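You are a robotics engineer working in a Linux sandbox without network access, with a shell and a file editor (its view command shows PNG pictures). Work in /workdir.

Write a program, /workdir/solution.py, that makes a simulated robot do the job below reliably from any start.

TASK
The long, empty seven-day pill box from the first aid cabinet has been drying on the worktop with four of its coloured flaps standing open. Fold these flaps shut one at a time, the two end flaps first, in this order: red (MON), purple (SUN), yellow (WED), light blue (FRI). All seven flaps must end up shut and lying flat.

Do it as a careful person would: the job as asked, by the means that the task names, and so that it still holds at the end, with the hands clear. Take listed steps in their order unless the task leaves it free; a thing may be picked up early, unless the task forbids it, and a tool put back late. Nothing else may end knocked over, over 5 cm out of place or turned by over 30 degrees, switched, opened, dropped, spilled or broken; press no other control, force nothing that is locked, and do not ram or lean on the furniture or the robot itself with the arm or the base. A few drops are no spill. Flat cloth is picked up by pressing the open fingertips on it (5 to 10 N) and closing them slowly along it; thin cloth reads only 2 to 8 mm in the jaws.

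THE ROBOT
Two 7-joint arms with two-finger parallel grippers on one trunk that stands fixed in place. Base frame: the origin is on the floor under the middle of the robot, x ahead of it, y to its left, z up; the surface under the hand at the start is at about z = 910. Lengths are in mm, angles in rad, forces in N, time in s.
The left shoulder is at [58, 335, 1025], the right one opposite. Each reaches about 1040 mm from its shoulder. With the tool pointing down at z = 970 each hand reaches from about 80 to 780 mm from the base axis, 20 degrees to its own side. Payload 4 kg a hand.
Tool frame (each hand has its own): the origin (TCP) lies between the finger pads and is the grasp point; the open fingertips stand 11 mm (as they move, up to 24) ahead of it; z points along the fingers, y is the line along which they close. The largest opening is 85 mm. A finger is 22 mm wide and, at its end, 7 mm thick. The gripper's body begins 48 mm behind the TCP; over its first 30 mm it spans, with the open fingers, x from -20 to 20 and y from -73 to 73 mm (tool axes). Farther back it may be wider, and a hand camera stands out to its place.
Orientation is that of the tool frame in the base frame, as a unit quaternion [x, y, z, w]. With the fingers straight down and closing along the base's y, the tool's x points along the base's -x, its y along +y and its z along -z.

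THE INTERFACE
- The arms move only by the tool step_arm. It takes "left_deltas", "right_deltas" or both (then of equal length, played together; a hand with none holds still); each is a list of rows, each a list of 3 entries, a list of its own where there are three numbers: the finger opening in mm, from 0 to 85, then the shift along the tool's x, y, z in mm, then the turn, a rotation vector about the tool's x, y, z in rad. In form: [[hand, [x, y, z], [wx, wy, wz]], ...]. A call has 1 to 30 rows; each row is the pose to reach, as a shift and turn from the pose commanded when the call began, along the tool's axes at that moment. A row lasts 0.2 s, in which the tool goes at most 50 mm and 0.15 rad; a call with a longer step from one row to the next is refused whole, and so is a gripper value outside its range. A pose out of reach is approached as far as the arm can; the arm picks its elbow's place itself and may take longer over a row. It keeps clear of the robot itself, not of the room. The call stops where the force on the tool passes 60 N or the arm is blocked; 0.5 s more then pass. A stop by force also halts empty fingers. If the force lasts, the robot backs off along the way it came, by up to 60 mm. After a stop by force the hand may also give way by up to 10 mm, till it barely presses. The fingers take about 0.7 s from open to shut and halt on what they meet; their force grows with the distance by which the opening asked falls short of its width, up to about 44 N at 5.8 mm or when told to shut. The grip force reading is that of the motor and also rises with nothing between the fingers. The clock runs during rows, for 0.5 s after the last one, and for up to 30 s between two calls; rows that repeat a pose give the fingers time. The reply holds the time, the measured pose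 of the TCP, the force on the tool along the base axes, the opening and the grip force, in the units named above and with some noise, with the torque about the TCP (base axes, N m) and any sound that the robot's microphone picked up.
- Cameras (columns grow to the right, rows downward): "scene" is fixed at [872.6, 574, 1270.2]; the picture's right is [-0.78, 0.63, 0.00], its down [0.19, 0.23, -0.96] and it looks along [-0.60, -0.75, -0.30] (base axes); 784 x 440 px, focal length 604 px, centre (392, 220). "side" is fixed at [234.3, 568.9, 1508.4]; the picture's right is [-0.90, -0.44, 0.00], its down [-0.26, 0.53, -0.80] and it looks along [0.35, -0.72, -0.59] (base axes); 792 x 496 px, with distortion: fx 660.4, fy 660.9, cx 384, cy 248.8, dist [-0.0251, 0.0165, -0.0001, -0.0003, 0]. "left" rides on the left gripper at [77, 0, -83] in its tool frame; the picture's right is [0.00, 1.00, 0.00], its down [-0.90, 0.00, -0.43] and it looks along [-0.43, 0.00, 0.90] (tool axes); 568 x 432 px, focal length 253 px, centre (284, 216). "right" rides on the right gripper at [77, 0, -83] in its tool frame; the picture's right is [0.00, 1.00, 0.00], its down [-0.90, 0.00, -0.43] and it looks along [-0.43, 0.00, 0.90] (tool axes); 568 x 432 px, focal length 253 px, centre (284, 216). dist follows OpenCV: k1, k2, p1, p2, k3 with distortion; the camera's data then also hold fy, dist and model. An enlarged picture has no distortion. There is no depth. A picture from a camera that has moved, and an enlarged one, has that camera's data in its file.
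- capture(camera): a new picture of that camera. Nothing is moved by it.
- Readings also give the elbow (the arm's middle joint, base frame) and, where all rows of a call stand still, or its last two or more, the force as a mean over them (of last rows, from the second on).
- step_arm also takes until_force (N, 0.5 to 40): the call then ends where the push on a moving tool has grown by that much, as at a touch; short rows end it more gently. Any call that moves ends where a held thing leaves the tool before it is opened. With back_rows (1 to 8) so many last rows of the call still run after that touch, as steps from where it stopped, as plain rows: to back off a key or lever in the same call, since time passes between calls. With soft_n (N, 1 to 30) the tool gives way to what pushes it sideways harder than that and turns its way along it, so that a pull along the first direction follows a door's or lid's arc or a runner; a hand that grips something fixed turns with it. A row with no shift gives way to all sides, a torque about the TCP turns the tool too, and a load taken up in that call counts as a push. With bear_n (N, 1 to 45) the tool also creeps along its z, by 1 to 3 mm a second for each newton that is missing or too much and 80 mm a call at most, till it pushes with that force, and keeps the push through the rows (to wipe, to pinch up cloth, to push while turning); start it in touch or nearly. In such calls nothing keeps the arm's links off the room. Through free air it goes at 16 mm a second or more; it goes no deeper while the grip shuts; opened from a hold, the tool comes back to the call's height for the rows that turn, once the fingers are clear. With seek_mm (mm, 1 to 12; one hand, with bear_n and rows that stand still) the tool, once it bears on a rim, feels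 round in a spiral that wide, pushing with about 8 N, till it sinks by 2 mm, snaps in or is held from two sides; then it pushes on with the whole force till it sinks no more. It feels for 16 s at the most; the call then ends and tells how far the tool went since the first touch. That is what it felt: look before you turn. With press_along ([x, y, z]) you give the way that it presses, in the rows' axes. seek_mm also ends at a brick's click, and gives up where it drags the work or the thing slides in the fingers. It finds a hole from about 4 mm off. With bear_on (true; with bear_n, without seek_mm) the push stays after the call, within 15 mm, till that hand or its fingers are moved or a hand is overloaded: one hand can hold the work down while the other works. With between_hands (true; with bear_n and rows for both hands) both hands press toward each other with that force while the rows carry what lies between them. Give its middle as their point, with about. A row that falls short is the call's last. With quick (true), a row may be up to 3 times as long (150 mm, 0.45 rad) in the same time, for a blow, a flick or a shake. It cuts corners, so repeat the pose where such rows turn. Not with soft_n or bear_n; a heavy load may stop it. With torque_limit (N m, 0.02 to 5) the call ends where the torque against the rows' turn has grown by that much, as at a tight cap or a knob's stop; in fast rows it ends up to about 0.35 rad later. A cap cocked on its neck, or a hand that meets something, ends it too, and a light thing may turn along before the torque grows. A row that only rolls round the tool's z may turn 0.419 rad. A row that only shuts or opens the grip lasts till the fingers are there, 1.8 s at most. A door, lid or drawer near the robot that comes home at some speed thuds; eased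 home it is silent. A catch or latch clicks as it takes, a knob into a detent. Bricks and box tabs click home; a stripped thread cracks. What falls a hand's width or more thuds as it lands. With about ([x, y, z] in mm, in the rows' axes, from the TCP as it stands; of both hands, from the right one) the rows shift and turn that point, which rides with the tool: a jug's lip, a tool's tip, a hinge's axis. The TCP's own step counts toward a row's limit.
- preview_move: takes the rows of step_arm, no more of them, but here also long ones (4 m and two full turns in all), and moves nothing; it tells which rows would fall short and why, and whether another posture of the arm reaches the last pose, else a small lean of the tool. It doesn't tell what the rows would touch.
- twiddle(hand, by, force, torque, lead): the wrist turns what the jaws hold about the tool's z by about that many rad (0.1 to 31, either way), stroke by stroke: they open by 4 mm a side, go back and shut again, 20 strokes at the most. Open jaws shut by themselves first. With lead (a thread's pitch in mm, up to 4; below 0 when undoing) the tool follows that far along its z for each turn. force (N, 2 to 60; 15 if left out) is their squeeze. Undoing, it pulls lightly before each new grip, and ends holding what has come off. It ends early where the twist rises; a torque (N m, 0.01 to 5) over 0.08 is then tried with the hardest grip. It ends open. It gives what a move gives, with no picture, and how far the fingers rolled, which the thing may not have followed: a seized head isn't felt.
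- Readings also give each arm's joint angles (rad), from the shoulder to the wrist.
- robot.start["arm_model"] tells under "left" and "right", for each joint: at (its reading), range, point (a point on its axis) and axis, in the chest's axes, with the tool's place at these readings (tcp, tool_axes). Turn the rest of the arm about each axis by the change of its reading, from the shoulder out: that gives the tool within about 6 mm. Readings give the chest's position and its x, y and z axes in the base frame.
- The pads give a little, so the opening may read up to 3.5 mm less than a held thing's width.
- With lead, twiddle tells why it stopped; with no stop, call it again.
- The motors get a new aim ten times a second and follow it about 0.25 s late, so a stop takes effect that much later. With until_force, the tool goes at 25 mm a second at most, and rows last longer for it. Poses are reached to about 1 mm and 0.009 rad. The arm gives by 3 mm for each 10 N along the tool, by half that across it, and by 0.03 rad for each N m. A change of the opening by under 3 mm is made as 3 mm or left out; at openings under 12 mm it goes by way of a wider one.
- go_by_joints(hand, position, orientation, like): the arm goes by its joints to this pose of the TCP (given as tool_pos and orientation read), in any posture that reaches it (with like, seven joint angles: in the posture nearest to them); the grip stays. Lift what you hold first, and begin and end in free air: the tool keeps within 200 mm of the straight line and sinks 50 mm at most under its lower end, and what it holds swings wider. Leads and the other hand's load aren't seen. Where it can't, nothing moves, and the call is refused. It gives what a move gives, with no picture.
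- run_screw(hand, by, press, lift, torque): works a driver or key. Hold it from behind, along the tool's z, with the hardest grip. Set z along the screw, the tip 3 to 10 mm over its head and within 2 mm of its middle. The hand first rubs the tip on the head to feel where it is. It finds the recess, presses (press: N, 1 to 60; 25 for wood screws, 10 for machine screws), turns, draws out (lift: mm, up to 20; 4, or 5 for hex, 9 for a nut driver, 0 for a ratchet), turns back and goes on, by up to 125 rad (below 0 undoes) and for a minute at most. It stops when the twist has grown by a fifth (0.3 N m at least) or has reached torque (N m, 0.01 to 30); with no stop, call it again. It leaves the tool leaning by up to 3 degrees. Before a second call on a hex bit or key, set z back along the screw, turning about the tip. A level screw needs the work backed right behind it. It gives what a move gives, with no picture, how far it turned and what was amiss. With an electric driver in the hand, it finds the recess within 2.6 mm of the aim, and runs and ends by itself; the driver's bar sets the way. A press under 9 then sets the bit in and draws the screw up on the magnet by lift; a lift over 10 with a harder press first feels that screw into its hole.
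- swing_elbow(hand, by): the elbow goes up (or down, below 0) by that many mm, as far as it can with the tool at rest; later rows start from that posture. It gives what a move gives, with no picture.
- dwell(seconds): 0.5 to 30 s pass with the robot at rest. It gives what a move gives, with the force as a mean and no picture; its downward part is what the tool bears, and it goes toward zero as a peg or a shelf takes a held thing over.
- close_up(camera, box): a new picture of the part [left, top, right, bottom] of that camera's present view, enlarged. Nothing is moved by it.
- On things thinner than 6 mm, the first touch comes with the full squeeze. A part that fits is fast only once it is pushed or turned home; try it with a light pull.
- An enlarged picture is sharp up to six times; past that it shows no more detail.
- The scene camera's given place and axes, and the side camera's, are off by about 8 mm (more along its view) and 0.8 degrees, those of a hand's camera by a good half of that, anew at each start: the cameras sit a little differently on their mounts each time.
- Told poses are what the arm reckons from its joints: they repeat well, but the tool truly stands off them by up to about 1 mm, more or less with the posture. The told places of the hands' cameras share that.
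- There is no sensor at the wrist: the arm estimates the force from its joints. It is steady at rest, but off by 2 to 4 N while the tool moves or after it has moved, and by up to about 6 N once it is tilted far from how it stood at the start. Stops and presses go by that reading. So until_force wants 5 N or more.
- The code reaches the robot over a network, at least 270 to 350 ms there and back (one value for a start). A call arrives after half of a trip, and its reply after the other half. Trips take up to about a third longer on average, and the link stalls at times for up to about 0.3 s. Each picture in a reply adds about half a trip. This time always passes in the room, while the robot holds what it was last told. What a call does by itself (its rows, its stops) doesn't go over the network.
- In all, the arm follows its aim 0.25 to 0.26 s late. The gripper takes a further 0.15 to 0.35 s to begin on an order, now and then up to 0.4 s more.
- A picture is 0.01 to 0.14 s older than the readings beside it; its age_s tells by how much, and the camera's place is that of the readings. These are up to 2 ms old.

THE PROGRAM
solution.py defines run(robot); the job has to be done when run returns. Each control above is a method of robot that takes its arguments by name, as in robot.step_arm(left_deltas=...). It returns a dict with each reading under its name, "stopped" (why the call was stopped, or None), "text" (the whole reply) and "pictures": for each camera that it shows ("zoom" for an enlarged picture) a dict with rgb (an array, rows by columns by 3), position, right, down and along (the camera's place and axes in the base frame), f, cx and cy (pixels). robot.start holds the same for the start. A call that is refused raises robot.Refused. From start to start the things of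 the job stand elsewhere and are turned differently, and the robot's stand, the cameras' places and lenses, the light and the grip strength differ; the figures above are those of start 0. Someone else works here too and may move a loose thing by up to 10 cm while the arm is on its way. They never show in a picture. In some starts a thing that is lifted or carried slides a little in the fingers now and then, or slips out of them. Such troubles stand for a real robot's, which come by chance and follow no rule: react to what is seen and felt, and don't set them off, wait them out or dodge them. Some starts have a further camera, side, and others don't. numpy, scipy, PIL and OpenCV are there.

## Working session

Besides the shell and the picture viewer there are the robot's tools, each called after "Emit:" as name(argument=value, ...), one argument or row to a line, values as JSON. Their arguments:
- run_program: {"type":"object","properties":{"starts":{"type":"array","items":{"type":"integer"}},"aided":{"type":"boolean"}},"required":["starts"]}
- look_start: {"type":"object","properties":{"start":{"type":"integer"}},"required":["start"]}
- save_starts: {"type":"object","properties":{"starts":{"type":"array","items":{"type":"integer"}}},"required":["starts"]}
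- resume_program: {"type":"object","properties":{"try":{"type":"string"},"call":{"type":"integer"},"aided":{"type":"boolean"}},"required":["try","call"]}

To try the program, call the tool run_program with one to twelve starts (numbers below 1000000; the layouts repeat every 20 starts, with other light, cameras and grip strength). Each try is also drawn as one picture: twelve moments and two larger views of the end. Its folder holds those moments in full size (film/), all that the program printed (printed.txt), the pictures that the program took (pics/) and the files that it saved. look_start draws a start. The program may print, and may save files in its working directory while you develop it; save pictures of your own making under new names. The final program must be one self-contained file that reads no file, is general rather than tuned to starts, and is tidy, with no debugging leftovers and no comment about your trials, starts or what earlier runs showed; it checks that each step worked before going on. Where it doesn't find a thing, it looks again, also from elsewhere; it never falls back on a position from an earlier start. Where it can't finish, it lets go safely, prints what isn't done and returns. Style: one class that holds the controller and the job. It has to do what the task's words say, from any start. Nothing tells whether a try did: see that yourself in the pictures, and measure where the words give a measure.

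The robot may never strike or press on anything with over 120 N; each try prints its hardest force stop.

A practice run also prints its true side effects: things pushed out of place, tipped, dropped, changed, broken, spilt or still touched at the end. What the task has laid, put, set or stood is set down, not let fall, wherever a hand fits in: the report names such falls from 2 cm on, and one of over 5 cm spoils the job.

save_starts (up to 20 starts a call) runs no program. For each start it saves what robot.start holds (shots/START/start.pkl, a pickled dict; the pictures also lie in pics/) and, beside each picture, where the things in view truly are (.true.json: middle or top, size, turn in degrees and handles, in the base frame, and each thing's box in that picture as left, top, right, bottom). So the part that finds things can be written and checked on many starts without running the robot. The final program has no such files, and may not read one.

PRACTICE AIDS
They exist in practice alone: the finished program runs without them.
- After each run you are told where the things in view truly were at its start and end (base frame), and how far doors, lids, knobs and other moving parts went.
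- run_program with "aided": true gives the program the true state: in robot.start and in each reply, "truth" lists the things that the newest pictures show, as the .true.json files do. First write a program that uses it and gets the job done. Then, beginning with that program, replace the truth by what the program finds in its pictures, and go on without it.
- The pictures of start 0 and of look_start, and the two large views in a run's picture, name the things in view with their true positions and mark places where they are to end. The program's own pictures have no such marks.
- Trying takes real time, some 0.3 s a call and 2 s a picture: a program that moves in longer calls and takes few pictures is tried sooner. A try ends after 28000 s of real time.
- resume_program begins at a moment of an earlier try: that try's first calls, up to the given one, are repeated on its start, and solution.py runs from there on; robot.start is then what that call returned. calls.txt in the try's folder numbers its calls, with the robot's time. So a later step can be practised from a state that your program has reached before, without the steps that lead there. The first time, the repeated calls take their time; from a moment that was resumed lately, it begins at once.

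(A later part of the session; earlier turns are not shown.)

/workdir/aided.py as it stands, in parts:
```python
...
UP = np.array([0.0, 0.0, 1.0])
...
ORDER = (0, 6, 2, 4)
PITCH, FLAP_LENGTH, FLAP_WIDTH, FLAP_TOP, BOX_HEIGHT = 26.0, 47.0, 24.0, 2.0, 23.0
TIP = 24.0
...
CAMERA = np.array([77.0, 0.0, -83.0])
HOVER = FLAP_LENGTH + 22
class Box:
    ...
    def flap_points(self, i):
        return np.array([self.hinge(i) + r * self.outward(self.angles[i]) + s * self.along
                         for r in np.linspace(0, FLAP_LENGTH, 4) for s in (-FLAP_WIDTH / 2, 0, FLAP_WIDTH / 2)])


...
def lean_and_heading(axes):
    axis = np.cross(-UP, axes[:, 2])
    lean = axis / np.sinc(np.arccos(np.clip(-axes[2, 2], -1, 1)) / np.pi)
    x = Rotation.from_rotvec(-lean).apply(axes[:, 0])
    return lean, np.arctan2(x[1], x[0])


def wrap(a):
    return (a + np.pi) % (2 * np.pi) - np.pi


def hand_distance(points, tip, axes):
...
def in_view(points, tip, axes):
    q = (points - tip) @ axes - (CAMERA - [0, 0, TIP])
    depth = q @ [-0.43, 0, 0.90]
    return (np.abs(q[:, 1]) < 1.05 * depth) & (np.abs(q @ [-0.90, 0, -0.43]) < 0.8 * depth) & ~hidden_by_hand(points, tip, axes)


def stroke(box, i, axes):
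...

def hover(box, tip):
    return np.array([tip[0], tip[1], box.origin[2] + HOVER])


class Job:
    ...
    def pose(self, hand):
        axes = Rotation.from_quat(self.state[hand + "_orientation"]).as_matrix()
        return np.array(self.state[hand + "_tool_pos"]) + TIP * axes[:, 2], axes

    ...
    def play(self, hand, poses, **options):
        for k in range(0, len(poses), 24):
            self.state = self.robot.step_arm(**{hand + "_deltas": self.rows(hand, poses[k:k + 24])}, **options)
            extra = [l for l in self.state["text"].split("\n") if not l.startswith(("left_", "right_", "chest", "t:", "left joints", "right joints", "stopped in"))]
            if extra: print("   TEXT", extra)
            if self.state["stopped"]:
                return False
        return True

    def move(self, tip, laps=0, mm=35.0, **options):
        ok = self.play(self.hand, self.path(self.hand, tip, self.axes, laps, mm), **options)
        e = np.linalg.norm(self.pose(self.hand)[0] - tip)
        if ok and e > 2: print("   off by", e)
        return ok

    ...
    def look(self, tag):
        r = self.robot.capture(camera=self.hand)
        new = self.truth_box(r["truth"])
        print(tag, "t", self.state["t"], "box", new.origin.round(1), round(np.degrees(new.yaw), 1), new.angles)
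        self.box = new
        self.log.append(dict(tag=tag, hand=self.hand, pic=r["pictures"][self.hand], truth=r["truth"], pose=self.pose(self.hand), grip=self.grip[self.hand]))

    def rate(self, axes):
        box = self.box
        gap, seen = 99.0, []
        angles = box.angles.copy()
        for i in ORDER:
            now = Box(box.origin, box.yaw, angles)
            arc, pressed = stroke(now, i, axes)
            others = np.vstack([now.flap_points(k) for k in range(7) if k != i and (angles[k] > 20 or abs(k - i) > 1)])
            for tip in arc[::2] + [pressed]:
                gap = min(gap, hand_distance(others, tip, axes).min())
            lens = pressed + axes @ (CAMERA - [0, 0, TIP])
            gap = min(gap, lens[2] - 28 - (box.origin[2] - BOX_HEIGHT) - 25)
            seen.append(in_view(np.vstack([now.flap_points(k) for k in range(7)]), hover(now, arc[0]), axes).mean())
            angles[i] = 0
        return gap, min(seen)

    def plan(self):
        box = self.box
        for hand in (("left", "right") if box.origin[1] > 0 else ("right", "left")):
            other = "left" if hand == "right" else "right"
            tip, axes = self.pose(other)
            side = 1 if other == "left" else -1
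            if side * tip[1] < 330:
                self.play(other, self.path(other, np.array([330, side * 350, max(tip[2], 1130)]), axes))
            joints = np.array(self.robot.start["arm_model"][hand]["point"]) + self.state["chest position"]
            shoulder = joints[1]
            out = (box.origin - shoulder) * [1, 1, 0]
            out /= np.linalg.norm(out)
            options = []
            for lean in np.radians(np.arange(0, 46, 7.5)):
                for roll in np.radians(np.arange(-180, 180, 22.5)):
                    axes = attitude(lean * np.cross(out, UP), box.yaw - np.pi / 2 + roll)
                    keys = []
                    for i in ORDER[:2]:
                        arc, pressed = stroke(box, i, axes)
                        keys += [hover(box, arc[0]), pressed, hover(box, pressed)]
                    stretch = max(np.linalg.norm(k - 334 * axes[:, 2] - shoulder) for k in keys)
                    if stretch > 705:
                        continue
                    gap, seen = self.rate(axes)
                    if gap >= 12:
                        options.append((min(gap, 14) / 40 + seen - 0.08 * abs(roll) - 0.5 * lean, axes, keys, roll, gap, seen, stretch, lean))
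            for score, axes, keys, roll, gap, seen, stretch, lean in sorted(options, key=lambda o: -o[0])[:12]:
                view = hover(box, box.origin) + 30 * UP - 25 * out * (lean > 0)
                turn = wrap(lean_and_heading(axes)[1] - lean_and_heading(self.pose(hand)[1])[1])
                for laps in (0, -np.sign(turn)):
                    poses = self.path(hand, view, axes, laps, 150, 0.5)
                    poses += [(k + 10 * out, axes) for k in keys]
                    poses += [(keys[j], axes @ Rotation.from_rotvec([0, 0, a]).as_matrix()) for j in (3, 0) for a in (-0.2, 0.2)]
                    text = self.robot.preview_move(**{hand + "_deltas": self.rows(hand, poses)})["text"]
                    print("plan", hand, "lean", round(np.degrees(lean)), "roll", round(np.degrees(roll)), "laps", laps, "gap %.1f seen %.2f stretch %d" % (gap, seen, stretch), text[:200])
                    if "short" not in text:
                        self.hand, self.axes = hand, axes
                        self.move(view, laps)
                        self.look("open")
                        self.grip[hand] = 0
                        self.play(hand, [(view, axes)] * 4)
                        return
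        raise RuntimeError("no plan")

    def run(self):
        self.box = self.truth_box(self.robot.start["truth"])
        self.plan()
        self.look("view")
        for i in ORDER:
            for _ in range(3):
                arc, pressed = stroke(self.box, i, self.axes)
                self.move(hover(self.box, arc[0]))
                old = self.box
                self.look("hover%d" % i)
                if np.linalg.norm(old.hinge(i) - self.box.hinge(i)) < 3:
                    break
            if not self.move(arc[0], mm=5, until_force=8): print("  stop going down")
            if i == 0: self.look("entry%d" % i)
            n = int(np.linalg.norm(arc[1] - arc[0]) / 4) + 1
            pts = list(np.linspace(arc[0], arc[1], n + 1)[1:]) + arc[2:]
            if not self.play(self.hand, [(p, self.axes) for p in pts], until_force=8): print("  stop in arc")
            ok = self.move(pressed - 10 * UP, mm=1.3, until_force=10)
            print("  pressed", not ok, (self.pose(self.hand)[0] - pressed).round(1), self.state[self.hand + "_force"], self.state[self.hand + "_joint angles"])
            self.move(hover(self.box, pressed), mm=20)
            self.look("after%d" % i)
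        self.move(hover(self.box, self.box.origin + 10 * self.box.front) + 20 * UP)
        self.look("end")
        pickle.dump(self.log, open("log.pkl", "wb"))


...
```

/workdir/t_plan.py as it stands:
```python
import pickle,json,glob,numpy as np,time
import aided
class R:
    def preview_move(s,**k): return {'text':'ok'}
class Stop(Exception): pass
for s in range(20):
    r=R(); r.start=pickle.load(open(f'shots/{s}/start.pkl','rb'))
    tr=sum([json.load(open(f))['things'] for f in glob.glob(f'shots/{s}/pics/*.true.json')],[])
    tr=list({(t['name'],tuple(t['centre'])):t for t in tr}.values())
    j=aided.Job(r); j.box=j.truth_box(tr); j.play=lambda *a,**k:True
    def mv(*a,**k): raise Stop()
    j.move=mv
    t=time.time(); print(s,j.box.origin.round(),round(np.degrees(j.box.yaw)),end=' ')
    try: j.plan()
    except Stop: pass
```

View /workdir/runs/004_start13/film.png

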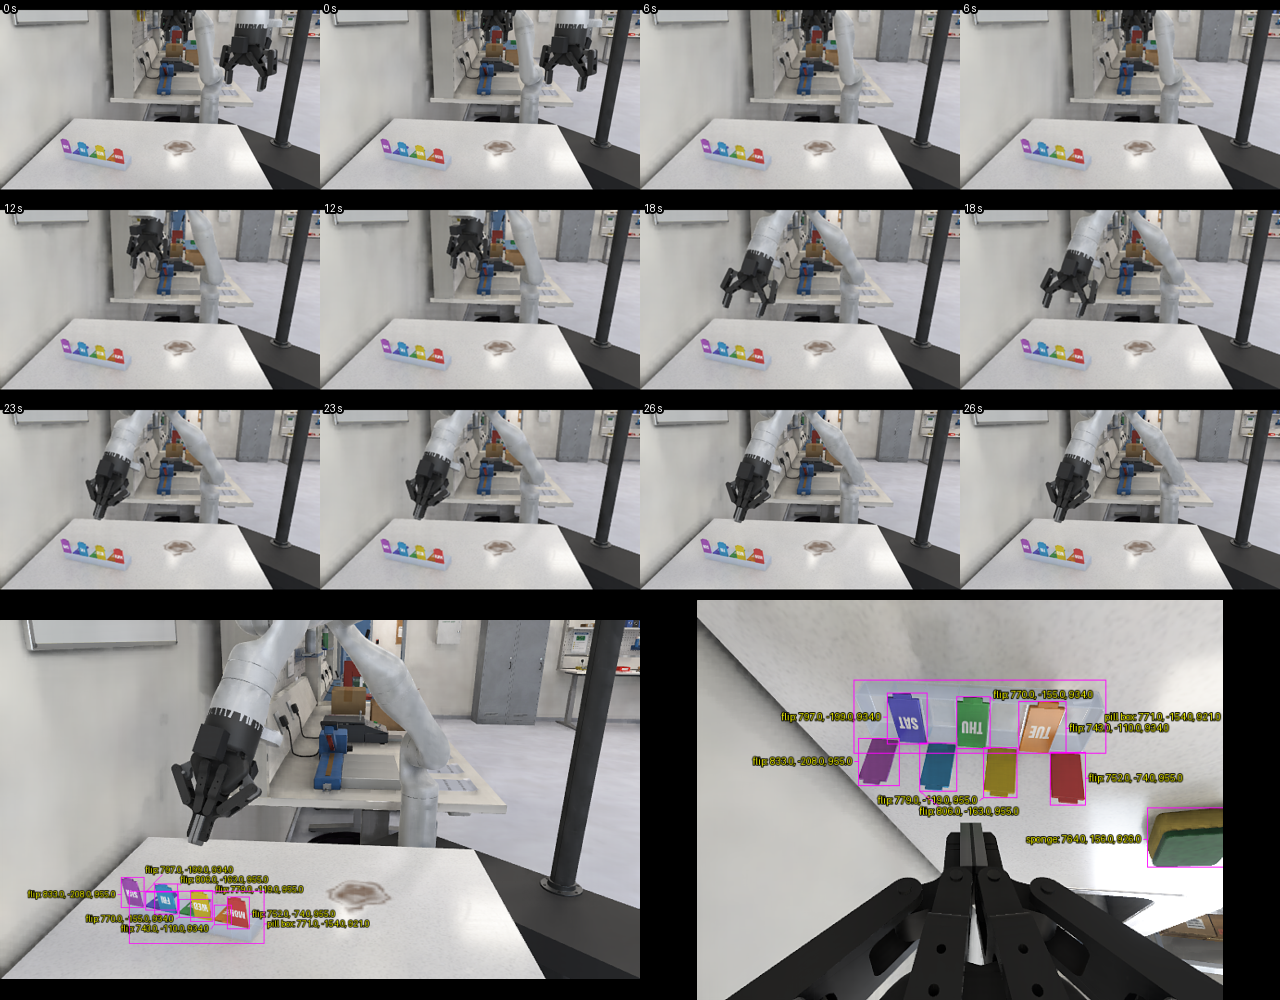

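View /workdir/runs/004_start9/film.png

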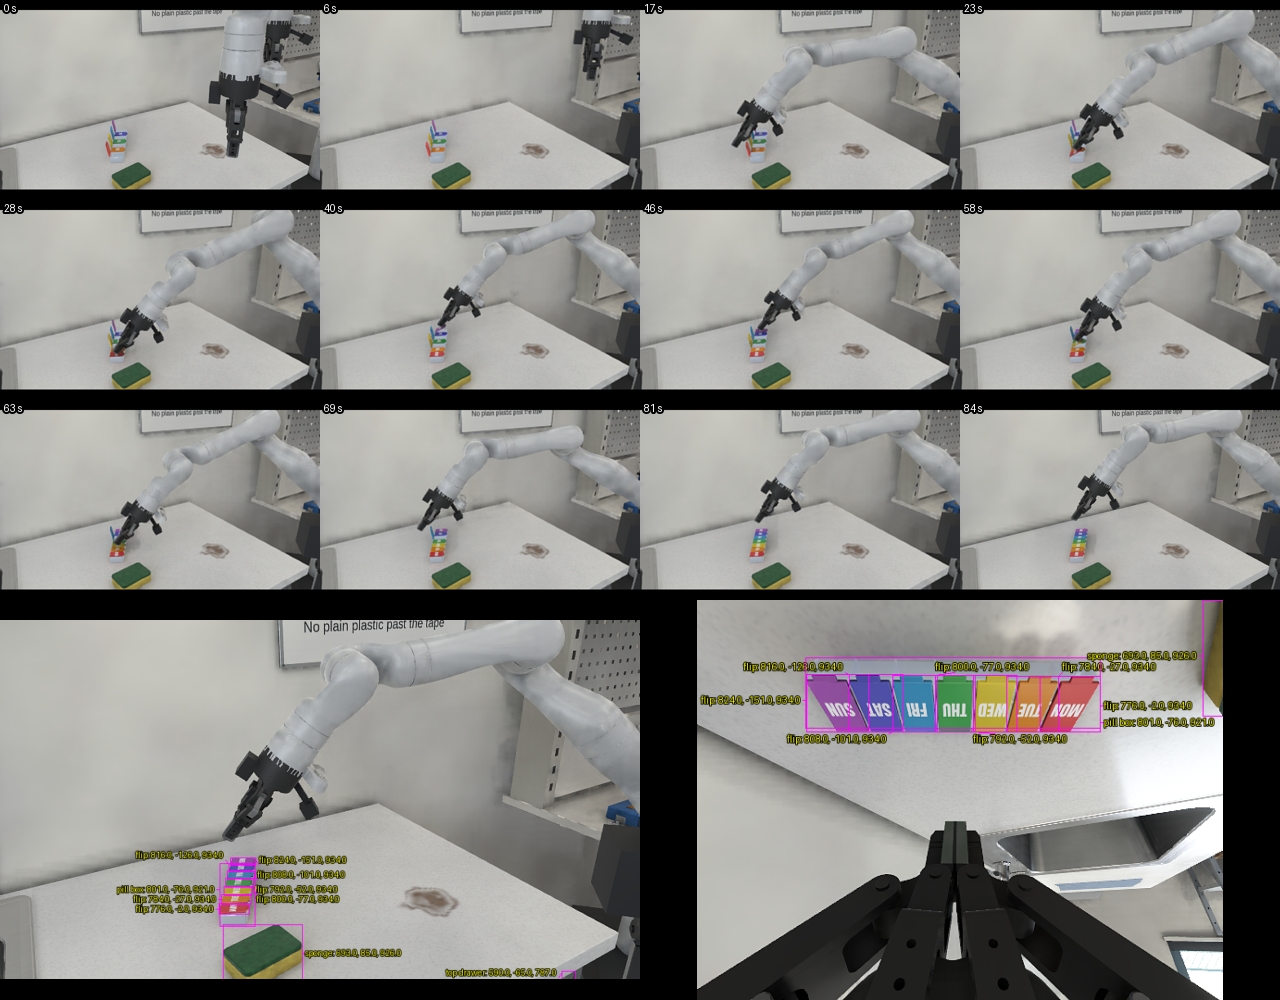

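```bash
cd /workdir; python3 - <<'E'
s=open('aided.py').read()
s=s.replace('''                    gap, seen = self.rate(axes)
''','''                    rolls = [self.wrist_roll(hand, k, axes) for k in keys]
                    if min(rolls) < -2.3 or max(rolls) > 2.7:
                        continue
                    gap, seen = self.rate(axes)
''')
s=s.replace('''                turn = wrap(lean_and_heading(axes)[1] - lean_and_heading(self.pose(hand)[1])[1])
                for laps in (0, -np.sign(turn)):
''','''                turn = wrap(lean_and_heading(axes)[1] - lean_and_heading(self.pose(hand)[1])[1])
                need = self.sense(hand) * (self.wrist_roll(hand, view, axes) - self.state[hand + "_joint angles"][6])
                for laps in (round((need - turn) / (2 * np.pi)),):
''')
s=s.replace('''    def plan(self):''','''    def sense(self, hand):
        model = self.robot.start["arm_model"][hand]
        return -np.sign(np.dot(model["axis"][6], model["tool_axes"][2]))

    def wrist_roll(self, hand, tip, axes):
        shoulder = np.array(self.robot.start["arm_model"][hand]["point"][1]) + self.state["chest position"]
        w = tip - 334 * axes[:, 2] - shoulder
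        side = np.cross(UP, w)
        return self.sense(hand) * np.arctan2(axes[:, 0] @ side, -axes[:, 1] @ side)

    def plan(self):''')
s=s.replace('''"gap %.1f seen %.2f stretch %d" % (gap, seen, stretch)''','''"gap %.1f seen %.2f stretch %d j7 %.2f now %.2f/%.2f" % (gap, seen, stretch, self.wrist_roll(hand, view, axes), self.wrist_roll(hand, *self.pose(hand)), self.state[hand + "_joint angles"][6])''')
s=s.replace('''                        self.move(view, laps)
                        self.look("open")
                        self.grip[hand] = 0
                        self.play(hand, [(view, axes)] * 4)
''','''                        self.grip[hand] = 0
                        self.move(view, laps)
''')
s=s.replace('''print(tag, "t"''','''if tag in ("view", "end") or tag.startswith("after"): print(tag, "t"''')
open('aided.py','w').write(s)
E
cp aided.py solution.py; time python3 t_plan.py
```

```text
0 [561. 107. 933.] 124 plan left lean 0 roll 0 laps 1 gap 14.2 seen 0.96 stretch 704 j7 -1.01 now 2.83/2.72 ok
1 [447.  28. 933.] -168 plan left lean 0 roll -22 laps 1 gap 13.2 seen 0.89 stretch 653 j7 -2.05 now 2.80/2.65 ok
2 [348. -86. 933.] 138 plan right lean 0 roll 0 laps 0 gap 14.2 seen 0.96 stretch 518 j7 0.14 now 2.93/2.39 ok
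3 [433.   2. 933.] -42 plan left lean 0 roll 0 laps 0 gap 14.2 seen 0.96 stretch 654 j7 1.57 now 2.57/2.59 ok
4 [591. -61. 933.] 99 plan right lean 7 roll 0 laps 0 gap 15.5 seen 0.99 stretch 688 j7 -0.31 now 2.78/2.39 ok
5 [524. -13. 933.] -11 plan right lean 7 roll 22 laps -1 gap 21.7 seen 0.93 stretch 677 j7 -1.98 now 2.58/2.61 ok
6 [528. -18. 933.] -179 plan right lean 7 roll -22 laps 0 gap 19.2 seen 0.98 stretch 683 j7 0.61 now 2.79/2.61 ok
7 [498. 117. 933.] 103 plan left lean 0 roll 0 laps 1 gap 14.2 seen 0.96 stretch 633 j7 -0.67 now 2.96/2.13 ok
8 [630. -18. 933.] 108 plan right lean 15 roll -90 laps -1 gap 18.5 seen 0.37 stretch 682 j7 -1.76 now 2.52/2.54 ok
9 [820. -70. 933.] -72 plan right lean 45 roll -45 laps 0 gap 13.9 seen 0.13 stretch 699 j7 2.34 now 2.58/2.60 ok
10 [ 609. -194.  933.] -140 plan right lean 7 roll -22 laps 0 gap 20.7 seen 0.90 stretch 680 j7 1.63 now 3.02/2.26 ok
11 [ 482. -160.  933.] -55 plan right lean 0 roll 45 laps 0 gap 14.8 seen 0.71 stretch 605 j7 -2.11 now -2.88/-2.48 ok
12 [524.  20. 933.] 107 plan left lean 7 roll -22 laps 0 gap 17.7 seen 0.98 stretch 676 j7 -0.50 now 2.79/2.70 ok
13 [ 790. -143.  933.] -59 plan right lean 38 roll -68 laps 0 gap 20.1 seen 0.38 stretch 672 j7 2.26 now 2.99/2.70 ok
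14 [492.  74. 933.] 125 plan left lean 0 roll 0 laps 1 gap 14.2 seen 0.96 stretch 666 j7 -1.15 now 2.95/2.20 ok
15 [510.  21. 933.] -10 plan left lean 0 roll 0 laps 0 gap 14.2 seen 0.96 stretch 702 j7 1.14 now 2.67/2.55 ok
16 [549.  86. 933.] -106 plan left lean 0 roll 45 laps 0 gap 14.8 seen 0.71 stretch 681 j7 2.17 now 2.97/3.00 ok
17 [613.  45. 933.] -99 plan left lean 15 roll 22 laps 0 gap 21.3 seen 0.85 stretch 674 j7 2.41 now 2.55/2.57 ok
18 [ 729. -213.  933.] 158 plan right lean 22 roll -45 laps 0 gap 17.6 seen 0.88 stretch 697 j7 0.23 now 3.03/2.63 ok
19 [ 569. -152.  933.] 111 plan right lean 0 roll 0 laps 0 gap 14.2 seen 0.96 stretch 647 j7 0.03 now 3.02/2.30 ok
real	0m39.761s
user	0m39.681s
sys	0m0.133s
```

```bash
cd /workdir; python3 - <<'E'
s=open('aided.py').read()
s=s.replace('''def hover(box, tip):''','''def viewpoint(box, axes):
    points = np.vstack([box.flap_points(k) for k in range(7)])
    middle = box.origin + 15 * box.front + 10 * UP
    for distance in range(170, 300, 10):
        for slant in np.radians([20, 15, 10]):
            tip = middle + axes @ (distance * np.array([np.sin(slant), 0, -np.cos(slant)]) - CAMERA + [0, 0, TIP])
            if tip[2] > box.origin[2] + HOVER and all(in_view(points + d, tip, axes).all() for d in 12 * np.vstack([axes.T[:2], -axes.T[:2]])):
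                return tip
    return tip


def hover(box, tip):''')
a=s.index("    def rate(self, axes):"); b=s.index("    def sense(")
s=s[:a]+'''    def rate(self, axes):
        box = self.box
        gap = 99.0
        angles = box.angles.copy()
        for i in ORDER:
            now = Box(box.origin, box.yaw, angles)
            arc, pressed = stroke(now, i, axes)
            others = np.vstack([now.flap_points(k) for k in range(7) if k != i and (angles[k] > 20 or abs(k - i) > 1)])
            for tip in arc[::2] + [pressed]:
                gap = min(gap, hand_distance(others, tip, axes).min())
            lens = pressed + axes @ (CAMERA - [0, 0, TIP])
            gap = min(gap, lens[2] - 28 - (box.origin[2] - BOX_HEIGHT) - 25)
            angles[i] = 0
        return gap, 0

'''+s[b:]
s=s.replace("np.arange(-180, 180, 22.5)","np.arange(-90, 91, 15)")
s=s.replace("min(gap, 14) / 40 + seen - 0.08 * abs(roll) - 0.5 * lean","min(gap, 14) / 20 - 0.15 * abs(roll) - lean")
s=s.replace("view = hover(box, box.origin) + 30 * UP - 25 * out * (lean > 0)","view = viewpoint(box, axes); print('view', (view - box.origin).round(), np.linalg.norm(view - 334 * axes[:, 2] - shoulder).round(), end=' ')")
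s=s.replace('''            self.move(hover(self.box, pressed), mm=20)
''','''            self.move(hover(self.box, pressed), mm=20)
            self.move(viewpoint(self.box, self.axes))
''')
s=s.replace('''        self.move(hover(self.box, self.box.origin + 10 * self.box.front) + 20 * UP)
        self.look("end")
''','')
s=s.replace('if i == 0: self.look("entry%d" % i)','if i in (0, 4): self.look("entry%d" % i)')
s=s.replace('''            if extra: print("   TEXT", extra)
''','''            if extra: print("   TEXT", extra)
            b = [t["centre"] for t in self.state["truth"] if t["name"] == "pill box"]
            if b and np.linalg.norm(np.subtract(b[0], getattr(self, "was", b[0]))) > 3: print("   MOVED", self.was, b[0], self.state["t"], self.pose(hand)[0])
            if b: self.was = b[0]
''')
s=s.replace('''if tag in ("view", "end") or tag.startswith("after"): print(tag, "t"''','''if tag in ("view", "after4"): print(tag, "t"''')
s=s.replace(''', self.state[self.hand + "_force"], self.state[self.hand + "_joint angles"])''',''', self.state[self.hand + "_joint angles"] if i == 6 else "")''')
open('aided.py','w').write(s)
E
cp aided.py solution.py; time python3 t_plan.py
```

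```text
0 [561. 107. 933.] 124 view [-27. -18.  70.] 620.0 plan left lean 0 roll 0 laps 1 gap 14.2 seen 0.00 stretch 704 j7 -1.06 now 2.83/2.72 ok
1 [447.  28. 933.] -168 view [-17. -29.  80.] 595.0 plan left lean 0 roll -30 laps 1 gap 14.4 seen 0.00 stretch 654 j7 -1.98 now 2.80/2.65 ok
2 [348. -86. 933.] 138 view [-22. -24.  70.] 462.0 plan right lean 0 roll 0 laps 0 gap 14.2 seen 0.00 stretch 518 j7 0.15 now 2.93/2.39 ok
3 [433.   2. 933.] -42 view [22. 24. 70.] 588.0 plan left lean 0 roll 0 laps 0 gap 14.2 seen 0.00 stretch 654 j7 1.64 now 2.57/2.59 ok
4 [591. -61. 933.] 99 view [-23.  -6.  73.] 618.0 plan right lean 7 roll 0 laps 0 gap 15.5 seen 0.00 stretch 688 j7 -0.32 now 2.78/2.39 ok
5 [524. -13. 933.] -11 view [-13.  28.  73.] 611.0 plan right lean 7 roll 15 laps -1 gap 20.7 seen 0.00 stretch 676 j7 -2.17 now 2.58/2.61 ok
6 [528. -18. 933.] -179 view [ -7. -20.  74.] 596.0 plan right lean 7 roll 0 laps 0 gap 15.1 seen 0.00 stretch 682 j7 1.02 now 2.79/2.61 ok
7 [498. 117. 933.] 103 view [-32.  -7.  70.] 553.0 plan left lean 0 roll 0 laps 1 gap 14.2 seen 0.00 stretch 633 j7 -0.72 now 2.96/2.13 ok
8 [630. -18. 933.] 108 view [-35.   7. 184.] 678.0 plan right lean 15 roll -90 laps -1 gap 18.5 seen 0.00 stretch 682 j7 -1.81 now 2.52/2.54 ok
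9 [820. -70. 933.] -72 view [-76. -53. 119.] 545.0 plan right lean 45 roll -45 laps 0 gap 13.9 seen 0.00 stretch 699 j7 2.37 now 2.58/2.60 ok
10 [ 609. -194.  933.] -140 view [  3. -33.  71.] 599.0 plan right lean 7 roll -15 laps 0 gap 21.2 seen 0.00 stretch 680 j7 1.83 now 3.02/2.26 ok
11 [ 482. -160.  933.] -55 view [ -5.  33. 100.] 578.0 plan right lean 0 roll 45 laps 0 gap 14.8 seen 0.00 stretch 605 j7 -2.18 now -2.88/-2.48 ok
12 [524.  20. 933.] 107 view [-22.   0.  74.] 590.0 plan left lean 7 roll 0 laps 1 gap 15.3 seen 0.00 stretch 675 j7 -0.91 now 2.79/2.70 ok
13 [ 790. -143.  933.] -59 view [-102.   -3.  145.] 547.0 plan right lean 38 roll 45 laps -1 gap 13.4 seen 0.00 stretch 687 j7 -2.10 now 2.99/2.70 ok
14 [492.  74. 933.] 125 view [-27. -19.  70.] 586.0 plan left lean 0 roll 0 laps 1 gap 14.2 seen 0.00 stretch 666 j7 -1.21 now 2.95/2.20 ok
15 [510.  21. 933.] -10 view [ 6. 32. 70.] 620.0 plan left lean 0 roll 0 laps 0 gap 14.2 seen 0.00 stretch 702 j7 1.20 now 2.67/2.55 ok
16 [549.  86. 933.] -106 view [30. 15. 80.] 654.0 plan left lean 0 roll 30 laps 0 gap 14.4 seen 0.00 stretch 679 j7 2.48 now 2.97/3.00 ok
17 [613.  45. 933.] -99 view [17. 15. 79.] 625.0 plan left lean 15 roll 15 laps 0 gap 22.3 seen 0.00 stretch 673 j7 2.58 now 2.55/2.57 ok
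18 [ 729. -213.  933.] 158 view [-38. -13.  73.] 583.0 plan right lean 22 roll -15 laps 0 gap 18.0 seen 0.00 stretch 697 j7 0.77 now 3.03/2.63 ok
19 [ 569. -152.  933.] 111 view [-30. -12.  70.] 591.0 plan right lean 0 roll 0 laps 0 gap 14.2 seen 0.00 stretch 647 j7 0.04 now 3.02/2.30 ok
real	0m30.224s
user	0m30.159s
sys	0m0.094s
```

Emit:
run_program(
  starts=[13,9,8,18,2,5],
  aided=true,
)

```text
start 13: the program crashed; ended at 23 s after 11 calls; force stops 0; side effects: none; picture: runs/005_start13/film.png
truly, at the start (base frame, mm): flip middle [752.0, -74.0, 955.0], turned to 100.0 degrees (shut 0.0, open 125.0); flip middle [833.0, -208.0, 955.0], turned to 100.0 degrees (shut 0.0, open 125.0); flip middle [779.0, -119.0, 955.0], turned to 100.0 degrees (shut 0.0, open 125.0); flip middle [806.0, -163.0, 955.0], turned to 100.0 degrees (shut 0.0, open 125.0); sponge middle [764.0, 156.0, 926.0]; flip middle [743.0, -110.0, 934.0], turned to -0.0 degrees (shut 0.0, open 125.0); top drawer middle [661.0, 6.0, 787.0], slid to 0.0 (shut 0.0, open 475.0); flip middle [770.0, -155.0, 934.0], turned to -0.0 degrees (shut 0.0, open 125.0); pill box middle [771.0, -154.0, 921.0], turned -59.0 degrees
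truly, at the end (base frame, mm): flip middle [752.0, -74.0, 955.0], turned to 100.0 degrees (shut 0.0, open 125.0); flip middle [833.0, -208.0, 955.0], turned to 100.0 degrees (shut 0.0, open 125.0); flip middle [779.0, -119.0, 955.0], turned to 100.0 degrees (shut 0.0, open 125.0); flip middle [806.0, -163.0, 955.0], turned to 100.0 degrees (shut 0.0, open 125.0); flip middle [743.0, -110.0, 934.0], turned to -0.0 degrees (shut 0.0, open 125.0); flip middle [770.0, -155.0, 934.0], turned to -0.0 degrees (shut 0.0, open 125.0); pill box middle [771.0, -154.0, 921.0], turned -59.0 degrees; flip middle [797.0, -199.0, 934.0], turned to -0.0 degrees (shut 0.0, open 125.0); sponge middle [764.0, 156.0, 926.0]; top drawer middle [661.0, 6.0, 787.0], slid to 0.0 (shut 0.0, open 475.0)
truly, parts that move: flip turns from 0 (shut) to 125 (open) degrees: 100 at the start, 100 to 100 on the way, 100 at the end; flip turns from 0 (shut) to 125 (open) degrees: 100 at the start, 100 to 100 on the way, 100 at the end; flip turns from 0 (shut) to 125 (open) degrees: 100 at the start, 100 to 100 on the way, 100 at the end; flip turns from 0 (shut) to 125 (open) degrees: 100 at the start, 100 to 100 on the way, 100 at the end; flip turns from 0 (shut) to 125 (open) degrees: -0 at the start, -0 to -0 on the way, -0 at the end; top drawer slides from 0 (shut) to 475 (open) mm: 0 at the start, 0 to 0 on the way, 0 at the end; flip turns from 0 (shut) to 125 (open) degrees: -0 at the start, -0 to -0 on the way, -0 at the end; flip turns from 0 (shut) to 125 (open) degrees: -0 at the start, -0 to -0 on the way, -0 at the end
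view [-102.   -3.  145.] 547.0 plan right lean 38 roll 45 laps -1 gap 13.4 seen 0.00 stretch 687 j7 -2.10 now 2.99/2.70 every row is in reach
view t 15.1 box [ 789.8 -142.6  933. ] -58.8 [100.  -0. 100.  -0. 100.  -0. 100.]
   TEXT ['right hand out of reach, approached as far as the arm can: row 6 (row 6: joint 1 at its end (1 is at the shoulder); short by 14.0 mm and 0.0 rad)']
   off by 13.213874049351945
   TEXT ['right hand out of reach, approached as far as the arm can: row 3 (row 3: joint 1 at its end (1 is at the shoulder); short by 6.0 mm and 0.0 rad)']
   off by 31.30756885122898
   TEXT ['right hand out of reach, approached as far as the arm can: row 1 (row 1: joint 1 at its end (1 is at the shoulder); short by 11.0 mm and 0.0 rad)']
Traceback (most recent call last):
  File "solution.py", line 280, in run
    Job(robot).run()
    ~~~~~~~~~~~~~~^^
  File "solution.py", line 270, in run
    if not self.play(self.hand, [(p, self.axes) for p in pts], until_force=8): print("  stop in arc")
           ~~~~~~~~~^^^^^^^^^^^^^^^^^^^^^^^^^^^^^^^^^^^^^^^^^^^^^^^^^^^^^^^^^
  File "solution.py", line 146, in play
    self.state = self.robot.step_arm(**{hand + "_deltas": self.rows(hand, poses[k:k + 24])}, **options)
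                 ~~~~~~~~~~~~~~~~~~~^^^^^^^^^^^^^^^^^^^^^^^^^^^^^^^^^^^^^^^^^^^^^^^^^^^^^^^^^^^^^^^^^^^
Refused: row 1 steps farther than a row can; nothing moved

start 9: the program ran to its end; ended at 102 s after 42 calls; force stops 0; side effects: none; picture: runs/005_start9/film.png
truly, at the start (base frame, mm): flip middle [801.0, 6.0, 955.0], turned to 100.0 degrees (shut 0.0, open 125.0); flip middle [849.0, -143.0, 955.0], turned to 100.0 degrees (shut 0.0, open 125.0); flip middle [817.0, -44.0, 955.0], turned to 100.0 degrees (shut 0.0, open 125.0); flip middle [833.0, -94.0, 955.0], turned to 100.0 degrees (shut 0.0, open 125.0); sponge middle [693.0, 85.0, 926.0]; top drawer middle [590.0, -65.0, 787.0], slid to 0.0 (shut 0.0, open 475.0); flip middle [784.0, -27.0, 934.0], turned to -0.0 degrees (shut 0.0, open 125.0)
truly, at the end (base frame, mm): flip middle [775.0, -2.0, 934.0], turned to -0.0 degrees (shut 0.0, open 125.0); flip middle [823.0, -150.0, 934.0], turned to -0.0 degrees (shut 0.0, open 125.0); flip middle [791.0, -51.0, 934.0], turned to -0.0 degrees (shut 0.0, open 125.0); flip middle [807.0, -101.0, 934.0], turned to -0.0 degrees (shut 0.0, open 125.0); flip middle [799.0, -76.0, 934.0], turned to -0.0 degrees (shut 0.0, open 125.0); flip middle [815.0, -125.0, 934.0], turned to -0.0 degrees (shut 0.0, open 125.0); flip middle [783.0, -26.0, 934.0], turned to -0.0 degrees (shut 0.0, open 125.0); pill box middle [800.0, -76.0, 921.0], turned -72.0 degrees; sponge middle [693.0, 85.0, 926.0]; top drawer middle [590.0, -65.0, 787.0], slid to 0.0 (shut 0.0, open 475.0); second drawer middle [590.0, -65.0, 641.0], slid to 0.0 (shut 0.0, open 475.0)
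truly, parts that move: flip turns from 0 (shut) to 125 (open) degrees: 100 at the start, 100 to 100 on the way, 100 at the end; flip turns from 0 (shut) to 125 (open) degrees: 100 at the start, -0 to 100 on the way, -0 at the end; flip turns from 0 (shut) to 125 (open) degrees: 100 at the start, -0 to 100 on the way, -0 at the end; flip turns from 0 (shut) to 125 (open) degrees: 100 at the start, 100 to 100 on the way, 100 at the end; top drawer slides from 0 (shut) to 475 (open) mm: 0 at the start, 0 to 0 on the way, 0 at the end; flip turns from 0 (shut) to 125 (open) degrees: -0 at the start, -0 to -0 on the way, -0 at the end; flip turns from 0 (shut) to 125 (open) degrees: -0 at the start, -0 to -0 on the way, -0 at the end; flip turns from 0 (shut) to 125 (open) degrees: -0 at the start, -0 to -0 on the way, -0 at the end
view [-76. -53. 119.] 545.0 plan right lean 45 roll -45 laps 0 gap 13.9 seen 0.00 stretch 699 j7 2.37 now 2.58/2.60 every row is in reach
view t 8.4 box [820.9 -70.2 933. ] -71.9 [100.  -0. 100.  -0. 100.  -0. 100.]
   off by 8.841748562792699
  pressed False [ 0.6 -0.1 -1.2] 
   off by 8.686344626444104
  pressed True [ 0.5  0.4 -0.2] [0.131, 0.745, -0.091, 1.353, -0.209, 0.267, 2.681]
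  pressed True [-0.  -0.1 -0. ] 
   off by 8.556086623458265
  pressed False [ 0.  -0.1 -1.4] 
   off by 9.570968602668783
after4 t 100.9 box [820.9 -69.2 933. ] -71.9 [-0. -0. -0. -0. -0. -0. -0.]

start 8: the program ran to its end; ended at 90 s after 39 calls; force stops 0; side effects: none; picture: runs/005_start8/film.png
truly, at the start (base frame, mm): flip middle [651.0, -93.0, 955.0], turned to 100.0 degrees (shut 0.0, open 125.0); flip middle [603.0, 56.0, 955.0], turned to 100.0 degrees (shut 0.0, open 125.0); flip middle [635.0, -43.0, 955.0], turned to 100.0 degrees (shut 0.0, open 125.0); flip middle [619.0, 6.0, 955.0], turned to 100.0 degrees (shut 0.0, open 125.0); flip middle [636.0, 39.0, 934.0], turned to -0.0 degrees (shut 0.0, open 125.0); flip middle [652.0, -10.0, 934.0], turned to -0.0 degrees (shut 0.0, open 125.0); flip middle [668.0, -60.0, 934.0], turned to -0.0 degrees (shut 0.0, open 125.0); pill box middle [651.0, -11.0, 921.0], turned 108.0 degrees
truly, at the end (base frame, mm): flip middle [677.0, -85.0, 934.0], turned to -0.0 degrees (shut 0.0, open 125.0); flip middle [629.0, 64.0, 934.0], turned to -0.0 degrees (shut 0.0, open 125.0); flip middle [661.0, -35.0, 934.0], turned to -0.0 degrees (shut 0.0, open 125.0); flip middle [645.0, 14.0, 934.0], turned to -0.0 degrees (shut 0.0, open 125.0); flip middle [653.0, -10.0, 934.0], turned to -0.0 degrees (shut 0.0, open 125.0); flip middle [637.0, 39.0, 934.0], turned to -0.0 degrees (shut 0.0, open 125.0); flip middle [669.0, -60.0, 934.0], turned to -0.0 degrees (shut 0.0, open 125.0); pill box middle [652.0, -11.0, 921.0], turned 108.0 degrees; sponge middle [764.0, 85.0, 926.0]; top drawer middle [661.0, -65.0, 787.0], slid to 0.0 (shut 0.0, open 475.0)
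truly, parts that move: flip turns from 0 (shut) to 125 (open) degrees: 100 at the start, 100 to 100 on the way, 100 at the end; flip turns from 0 (shut) to 125 (open) degrees: 100 at the start, 100 to 100 on the way, 100 at the end; flip turns from 0 (shut) to 125 (open) degrees: 100 at the start, 100 to 100 on the way, 100 at the end; flip turns from 0 (shut) to 125 (open) degrees: 100 at the start, 100 to 100 on the way, 100 at the end; flip turns from 0 (shut) to 125 (open) degrees: -0 at the start, -0 to -0 on the way, -0 at the end; flip turns from 0 (shut) to 125 (open) degrees: -0 at the start, -0 to -0 on the way, -0 at the end; flip turns from 0 (shut) to 125 (open) degrees: -0 at the start, -0 to -0 on the way, -0 at the end; top drawer slides from 0 (shut) to 475 (open) mm: 0 at the start, 0 to 0 on the way, 0 at the end
view [-35.   7. 184.] 678.0 plan right lean 15 roll -90 laps -1 gap 18.5 seen 0.00 stretch 682 j7 -1.81 now 2.52/2.54 every row is in reach
view t 13.6 box [630.1 -17.8 933. ] 108.1 [100.  -0. 100.  -0. 100.  -0. 100.]
   off by 2.0240788038280275
  pressed True [ 0.  -0.3 -0.7] 
  pressed True [-0.1 -0.1 -0.6] [0.864, 0.843, 0.592, 0.965, -0.463, 1.175, -1.63]
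  pressed True [-0.4 -0.  -0.6] 
  pressed True [-0.1 -0.2 -0.5] 
after4 t 89.6 box [631.1 -17.8 933. ] 108.1 [-0. -0. -0. -0. -0. -0. -0.]

start 18: the program ran to its end; ended at 91 s after 38 calls; force stops 0; side effects: none; picture: runs/005_start18/film.png
truly, at the start (base frame, mm): flip middle [801.0, -246.0, 955.0], turned to 100.0 degrees (shut 0.0, open 125.0); flip middle [656.0, -188.0, 955.0], turned to 100.0 degrees (shut 0.0, open 125.0); flip middle [752.0, -226.0, 955.0], turned to 100.0 degrees (shut 0.0, open 125.0); flip middle [704.0, -207.0, 955.0], turned to 100.0 degrees (shut 0.0, open 125.0); sponge middle [764.0, 85.0, 926.0]; flip middle [689.0, -173.0, 934.0], turned to -0.0 degrees (shut 0.0, open 125.0); flip middle [738.0, -192.0, 934.0], turned to -0.0 degrees (shut 0.0, open 125.0); pill box middle [737.0, -193.0, 921.0], turned 158.0 degrees; flip middle [786.0, -211.0, 934.0], turned to -0.0 degrees (shut 0.0, open 125.0)
truly, at the end (base frame, mm): flip middle [811.0, -220.0, 934.0], turned to -0.0 degrees (shut 0.0, open 125.0); flip middle [666.0, -162.0, 934.0], turned to -0.0 degrees (shut 0.0, open 125.0); flip middle [762.0, -201.0, 934.0], turned to -0.0 degrees (shut 0.0, open 125.0); flip middle [714.0, -182.0, 934.0], turned to -0.0 degrees (shut 0.0, open 125.0); flip middle [690.0, -172.0, 934.0], turned to -0.0 degrees (shut 0.0, open 125.0); flip middle [738.0, -191.0, 934.0], turned to -0.0 degrees (shut 0.0, open 125.0); pill box middle [738.0, -192.0, 921.0], turned 158.0 degrees; flip middle [787.0, -210.0, 934.0], turned to -0.0 degrees (shut 0.0, open 125.0); sponge middle [764.0, 85.0, 926.0]
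truly, parts that move: flip turns from 0 (shut) to 125 (open) degrees: 100 at the start, 100 to 100 on the way, 100 at the end; flip turns from 0 (shut) to 125 (open) degrees: 100 at the start, 100 to 100 on the way, 100 at the end; flip turns from 0 (shut) to 125 (open) degrees: 100 at the start, 100 to 100 on the way, 100 at the end; flip turns from 0 (shut) to 125 (open) degrees: 100 at the start, 100 to 100 on the way, 100 at the end; flip turns from 0 (shut) to 125 (open) degrees: -0 at the start, -0 to -0 on the way, -0 at the end; flip turns from 0 (shut) to 125 (open) degrees: -0 at the start, -0 to -0 on the way, -0 at the end; flip turns from 0 (shut) to 125 (open) degrees: -0 at the start, -0 to -0 on the way, -0 at the end; flip turns from 0 (shut) to 125 (open) degrees: 34.7 at the start, -0 to 34.7 on the way, -0 at the end
view [-38. -13.  73.] 583.0 plan right lean 22 roll -15 laps 0 gap 18.0 seen 0.00 stretch 697 j7 0.77 now 3.03/2.63 every row is in reach
view t 10.2 box [ 728.9 -213.4  933. ] 158.3 [100.  -0. 100.  -0. 100.  -0. 100.]
   off by 8.541661462881056
  pressed False [ 0.4  0.1 -1.5] 
   off by 8.050675874822868
  pressed True [ 0.7 -0.2 -1.2] [2.946, -0.682, 2.349, 1.457, 0.744, 0.869, 0.147]
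   off by 8.207843149139125
  pressed False [-0.1  0.2 -1.8] 
   off by 8.38842147003261
  pressed True [-0.7 -0.3 -1.1] 
after4 t 90.0 box [ 729.9 -212.4  933. ] 158.3 [-0. -0. -0. -0. -0. -0. -0.]

start 2: the program ran to its end; ended at 79 s after 39 calls; force stops 0; side effects: none; picture: runs/005_start2/film.png
truly, at the start (base frame, mm): flip middle [404.0, -141.0, 955.0], turned to 100.0 degrees (shut 0.0, open 125.0); flip middle [288.0, -37.0, 955.0], turned to 100.0 degrees (shut 0.0, open 125.0); flip middle [365.0, -106.0, 955.0], turned to 100.0 degrees (shut 0.0, open 125.0); flip middle [326.0, -72.0, 955.0], turned to 100.0 degrees (shut 0.0, open 125.0); flip middle [363.0, -69.0, 934.0], turned to -0.0 degrees (shut 0.0, open 125.0); flip middle [325.0, -35.0, 934.0], turned to -0.0 degrees (shut 0.0, open 125.0); flip middle [402.0, -104.0, 934.0], turned to -0.0 degrees (shut 0.0, open 125.0); pill box middle [363.0, -70.0, 921.0], turned 138.0 degrees; sponge middle [728.0, 120.0, 926.0]; top drawer middle [626.0, -30.0, 787.0], slid to 0.0 (shut 0.0, open 475.0)
truly, at the end (base frame, mm): flip middle [422.0, -120.0, 934.0], turned to -0.0 degrees (shut 0.0, open 125.0); flip middle [302.0, -21.0, 949.0], turned to 43.0 degrees (shut 0.0, open 125.0); flip middle [383.0, -86.0, 934.0], turned to -0.0 degrees (shut 0.0, open 125.0); flip middle [345.0, -51.0, 934.0], turned to -0.0 degrees (shut 0.0, open 125.0); flip middle [364.0, -69.0, 934.0], turned to -0.0 degrees (shut 0.0, open 125.0); flip middle [325.0, -34.0, 934.0], turned to -0.0 degrees (shut 0.0, open 125.0); flip middle [403.0, -103.0, 934.0], turned to -0.0 degrees (shut 0.0, open 125.0); pill box middle [363.0, -69.0, 921.0], turned 138.0 degrees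; top drawer middle [626.0, -30.0, 787.0], slid to 0.0 (shut 0.0, open 475.0)
truly, parts that move: flip turns from 0 (shut) to 125 (open) degrees: 100 at the start, 100 to 100 on the way, 100 at the end; flip turns from 0 (shut) to 125 (open) degrees: 100 at the start, 100 to 100 on the way, 100 at the end; flip turns from 0 (shut) to 125 (open) degrees: 100 at the start, 100 to 100 on the way, 100 at the end; flip turns from 0 (shut) to 125 (open) degrees: 100 at the start, 100 to 100 on the way, 100 at the end; flip turns from 0 (shut) to 125 (open) degrees: -0 at the start, -0 to -0 on the way, -0 at the end; flip turns from 0 (shut) to 125 (open) degrees: -0 at the start, -0 to -0 on the way, -0 at the end; flip turns from 0 (shut) to 125 (open) degrees: -0 at the start, -0 to -0 on the way, -0 at the end; top drawer slides from 0 (shut) to 475 (open) mm: 0 at the start, 0 to 0 on the way, 0 at the end
view [-22. -24.  70.] 462.0 plan right lean 0 roll 0 laps 0 gap 14.2 seen 0.00 stretch 518 j7 0.15 now 2.93/2.39 every row is in reach
view t 9.9 box [348.3 -86.4 933. ] 138.2 [100.  -0. 100.  -0. 100.  -0. 100.]
  pressed True [0.3 0.  0.5] 
   TEXT ['right hand out of reach, approached as far as the arm can: row 14 (row 14: joint 1 at its end (1 is at the shoulder); short by 4.0 mm and 0.017 rad)']
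   TEXT ['right hand out of reach, approached as far as the arm can: row 8 (row 8: joint 1 at its end (1 is at the shoulder); short by 4.0 mm and 0.017 rad)']
   TEXT ['right hand out of reach, approached as far as the arm can: row 1 (row 1: joint 1 at its end (1 is at the shoulder); short by 24.0 mm and 0.017 rad)']
   off by 36.60628452131721
  pressed False [-2.7 -9.3 25.3] [3.063, -0.641, 1.656, 1.812, 0.668, 1.311, -0.745]
   TEXT ['right hand out of reach, approached as far as the arm can: row 2 (row 2: joint 1 at its end (1 is at the shoulder); short by 11.0 mm and 0.017 rad)']
   off by 23.802770741570438
  pressed True [-0.   0.2  0.3] 
  pressed True [0.2 0.2 0.4] 
after4 t 78.3 box [348.3 -85.4 933. ] 138.2 [-0. -0. -0. -0. -0. -0. 43.]

start 5: the program ran to its end; ended at 86 s after 39 calls; force stops 0; side effects: none; picture: runs/005_start5/film.png
truly, at the start (base frame, mm): flip middle [448.0, 5.0, 955.0], turned to 100.0 degrees (shut 0.0, open 125.0); flip middle [601.0, -24.0, 955.0], turned to 100.0 degrees (shut 0.0, open 125.0); flip middle [499.0, -5.0, 955.0], turned to 100.0 degrees (shut 0.0, open 125.0); flip middle [550.0, -15.0, 955.0], turned to 100.0 degrees (shut 0.0, open 125.0); flip middle [468.0, -26.0, 934.0], turned to -0.0 degrees (shut 0.0, open 125.0); flip middle [520.0, -36.0, 934.0], turned to -0.0 degrees (shut 0.0, open 125.0); pill box middle [520.0, -35.0, 921.0], turned -11.0 degrees; flip middle [571.0, -45.0, 934.0], turned to -0.0 degrees (shut 0.0, open 125.0); sponge middle [764.0, 85.0, 926.0]; top drawer middle [661.0, -65.0, 787.0], slid to 0.0 (shut 0.0, open 475.0)
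truly, at the end (base frame, mm): flip middle [443.0, -22.0, 934.0], turned to -0.0 degrees (shut 0.0, open 125.0); flip middle [596.0, -51.0, 934.0], turned to -0.0 degrees (shut 0.0, open 125.0); flip middle [494.0, -31.0, 934.0], turned to -0.0 degrees (shut 0.0, open 125.0); flip middle [545.0, -41.0, 934.0], turned to -0.0 degrees (shut 0.0, open 125.0); flip middle [519.0, -36.0, 934.0], turned to -0.0 degrees (shut 0.0, open 125.0); flip middle [468.0, -27.0, 934.0], turned to -0.0 degrees (shut 0.0, open 125.0); pill box middle [520.0, -35.0, 921.0], turned -11.0 degrees; flip middle [570.0, -46.0, 934.0], turned to -0.0 degrees (shut 0.0, open 125.0); sponge middle [764.0, 85.0, 926.0]; top drawer middle [661.0, -65.0, 787.0], slid to 0.0 (shut 0.0, open 475.0); second drawer middle [661.0, -65.0, 641.0], slid to 0.0 (shut 0.0, open 475.0)
truly, parts that move: flip turns from 0 (shut) to 125 (open) degrees: 100 at the start, 100 to 100 on the way, 100 at the end; flip turns from 0 (shut) to 125 (open) degrees: 100 at the start, -0 to 100 on the way, -0 at the end; flip turns from 0 (shut) to 125 (open) degrees: 100 at the start, 100 to 100 on the way, 100 at the end; flip turns from 0 (shut) to 125 (open) degrees: 100 at the start, 100 to 100 on the way, 100 at the end; flip turns from 0 (shut) to 125 (open) degrees: -0 at the start, -0 to -0 on the way, -0 at the end; flip turns from 0 (shut) to 125 (open) degrees: -0 at the start, -0 to -0 on the way, -0 at the end; flip turns from 0 (shut) to 125 (open) degrees: -0 at the start, -0 to -0 on the way, -0 at the end; top drawer slides from 0 (shut) to 475 (open) mm: 0 at the start, 0 to 0 on the way, 0 at the end
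view [-13.  28.  73.] 611.0 plan right lean 7 roll 15 laps -1 gap 20.7 seen 0.00 stretch 676 j7 -2.17 now 2.58/2.61 every row is in reach
view t 15.0 box [524.2 -13.4 933. ] -11.0 [100.  -0. 100.  -0. 100.  -0. 100.]
  pressed True [-0.1 -0.2  0.3] 
  pressed True [-0.5  0.2  0.4] [0.759, 0.709, 0.571, 1.194, -0.424, 1.216, -1.698]
  pressed True [-0.   0.4  0.2] 
  pressed True [-0.5  0.3  0.2] 
after4 t 85.5 box [524.2 -13.4 933. ] -11.0 [-0. -0. -0. -0. -0. -0. -0.]
```

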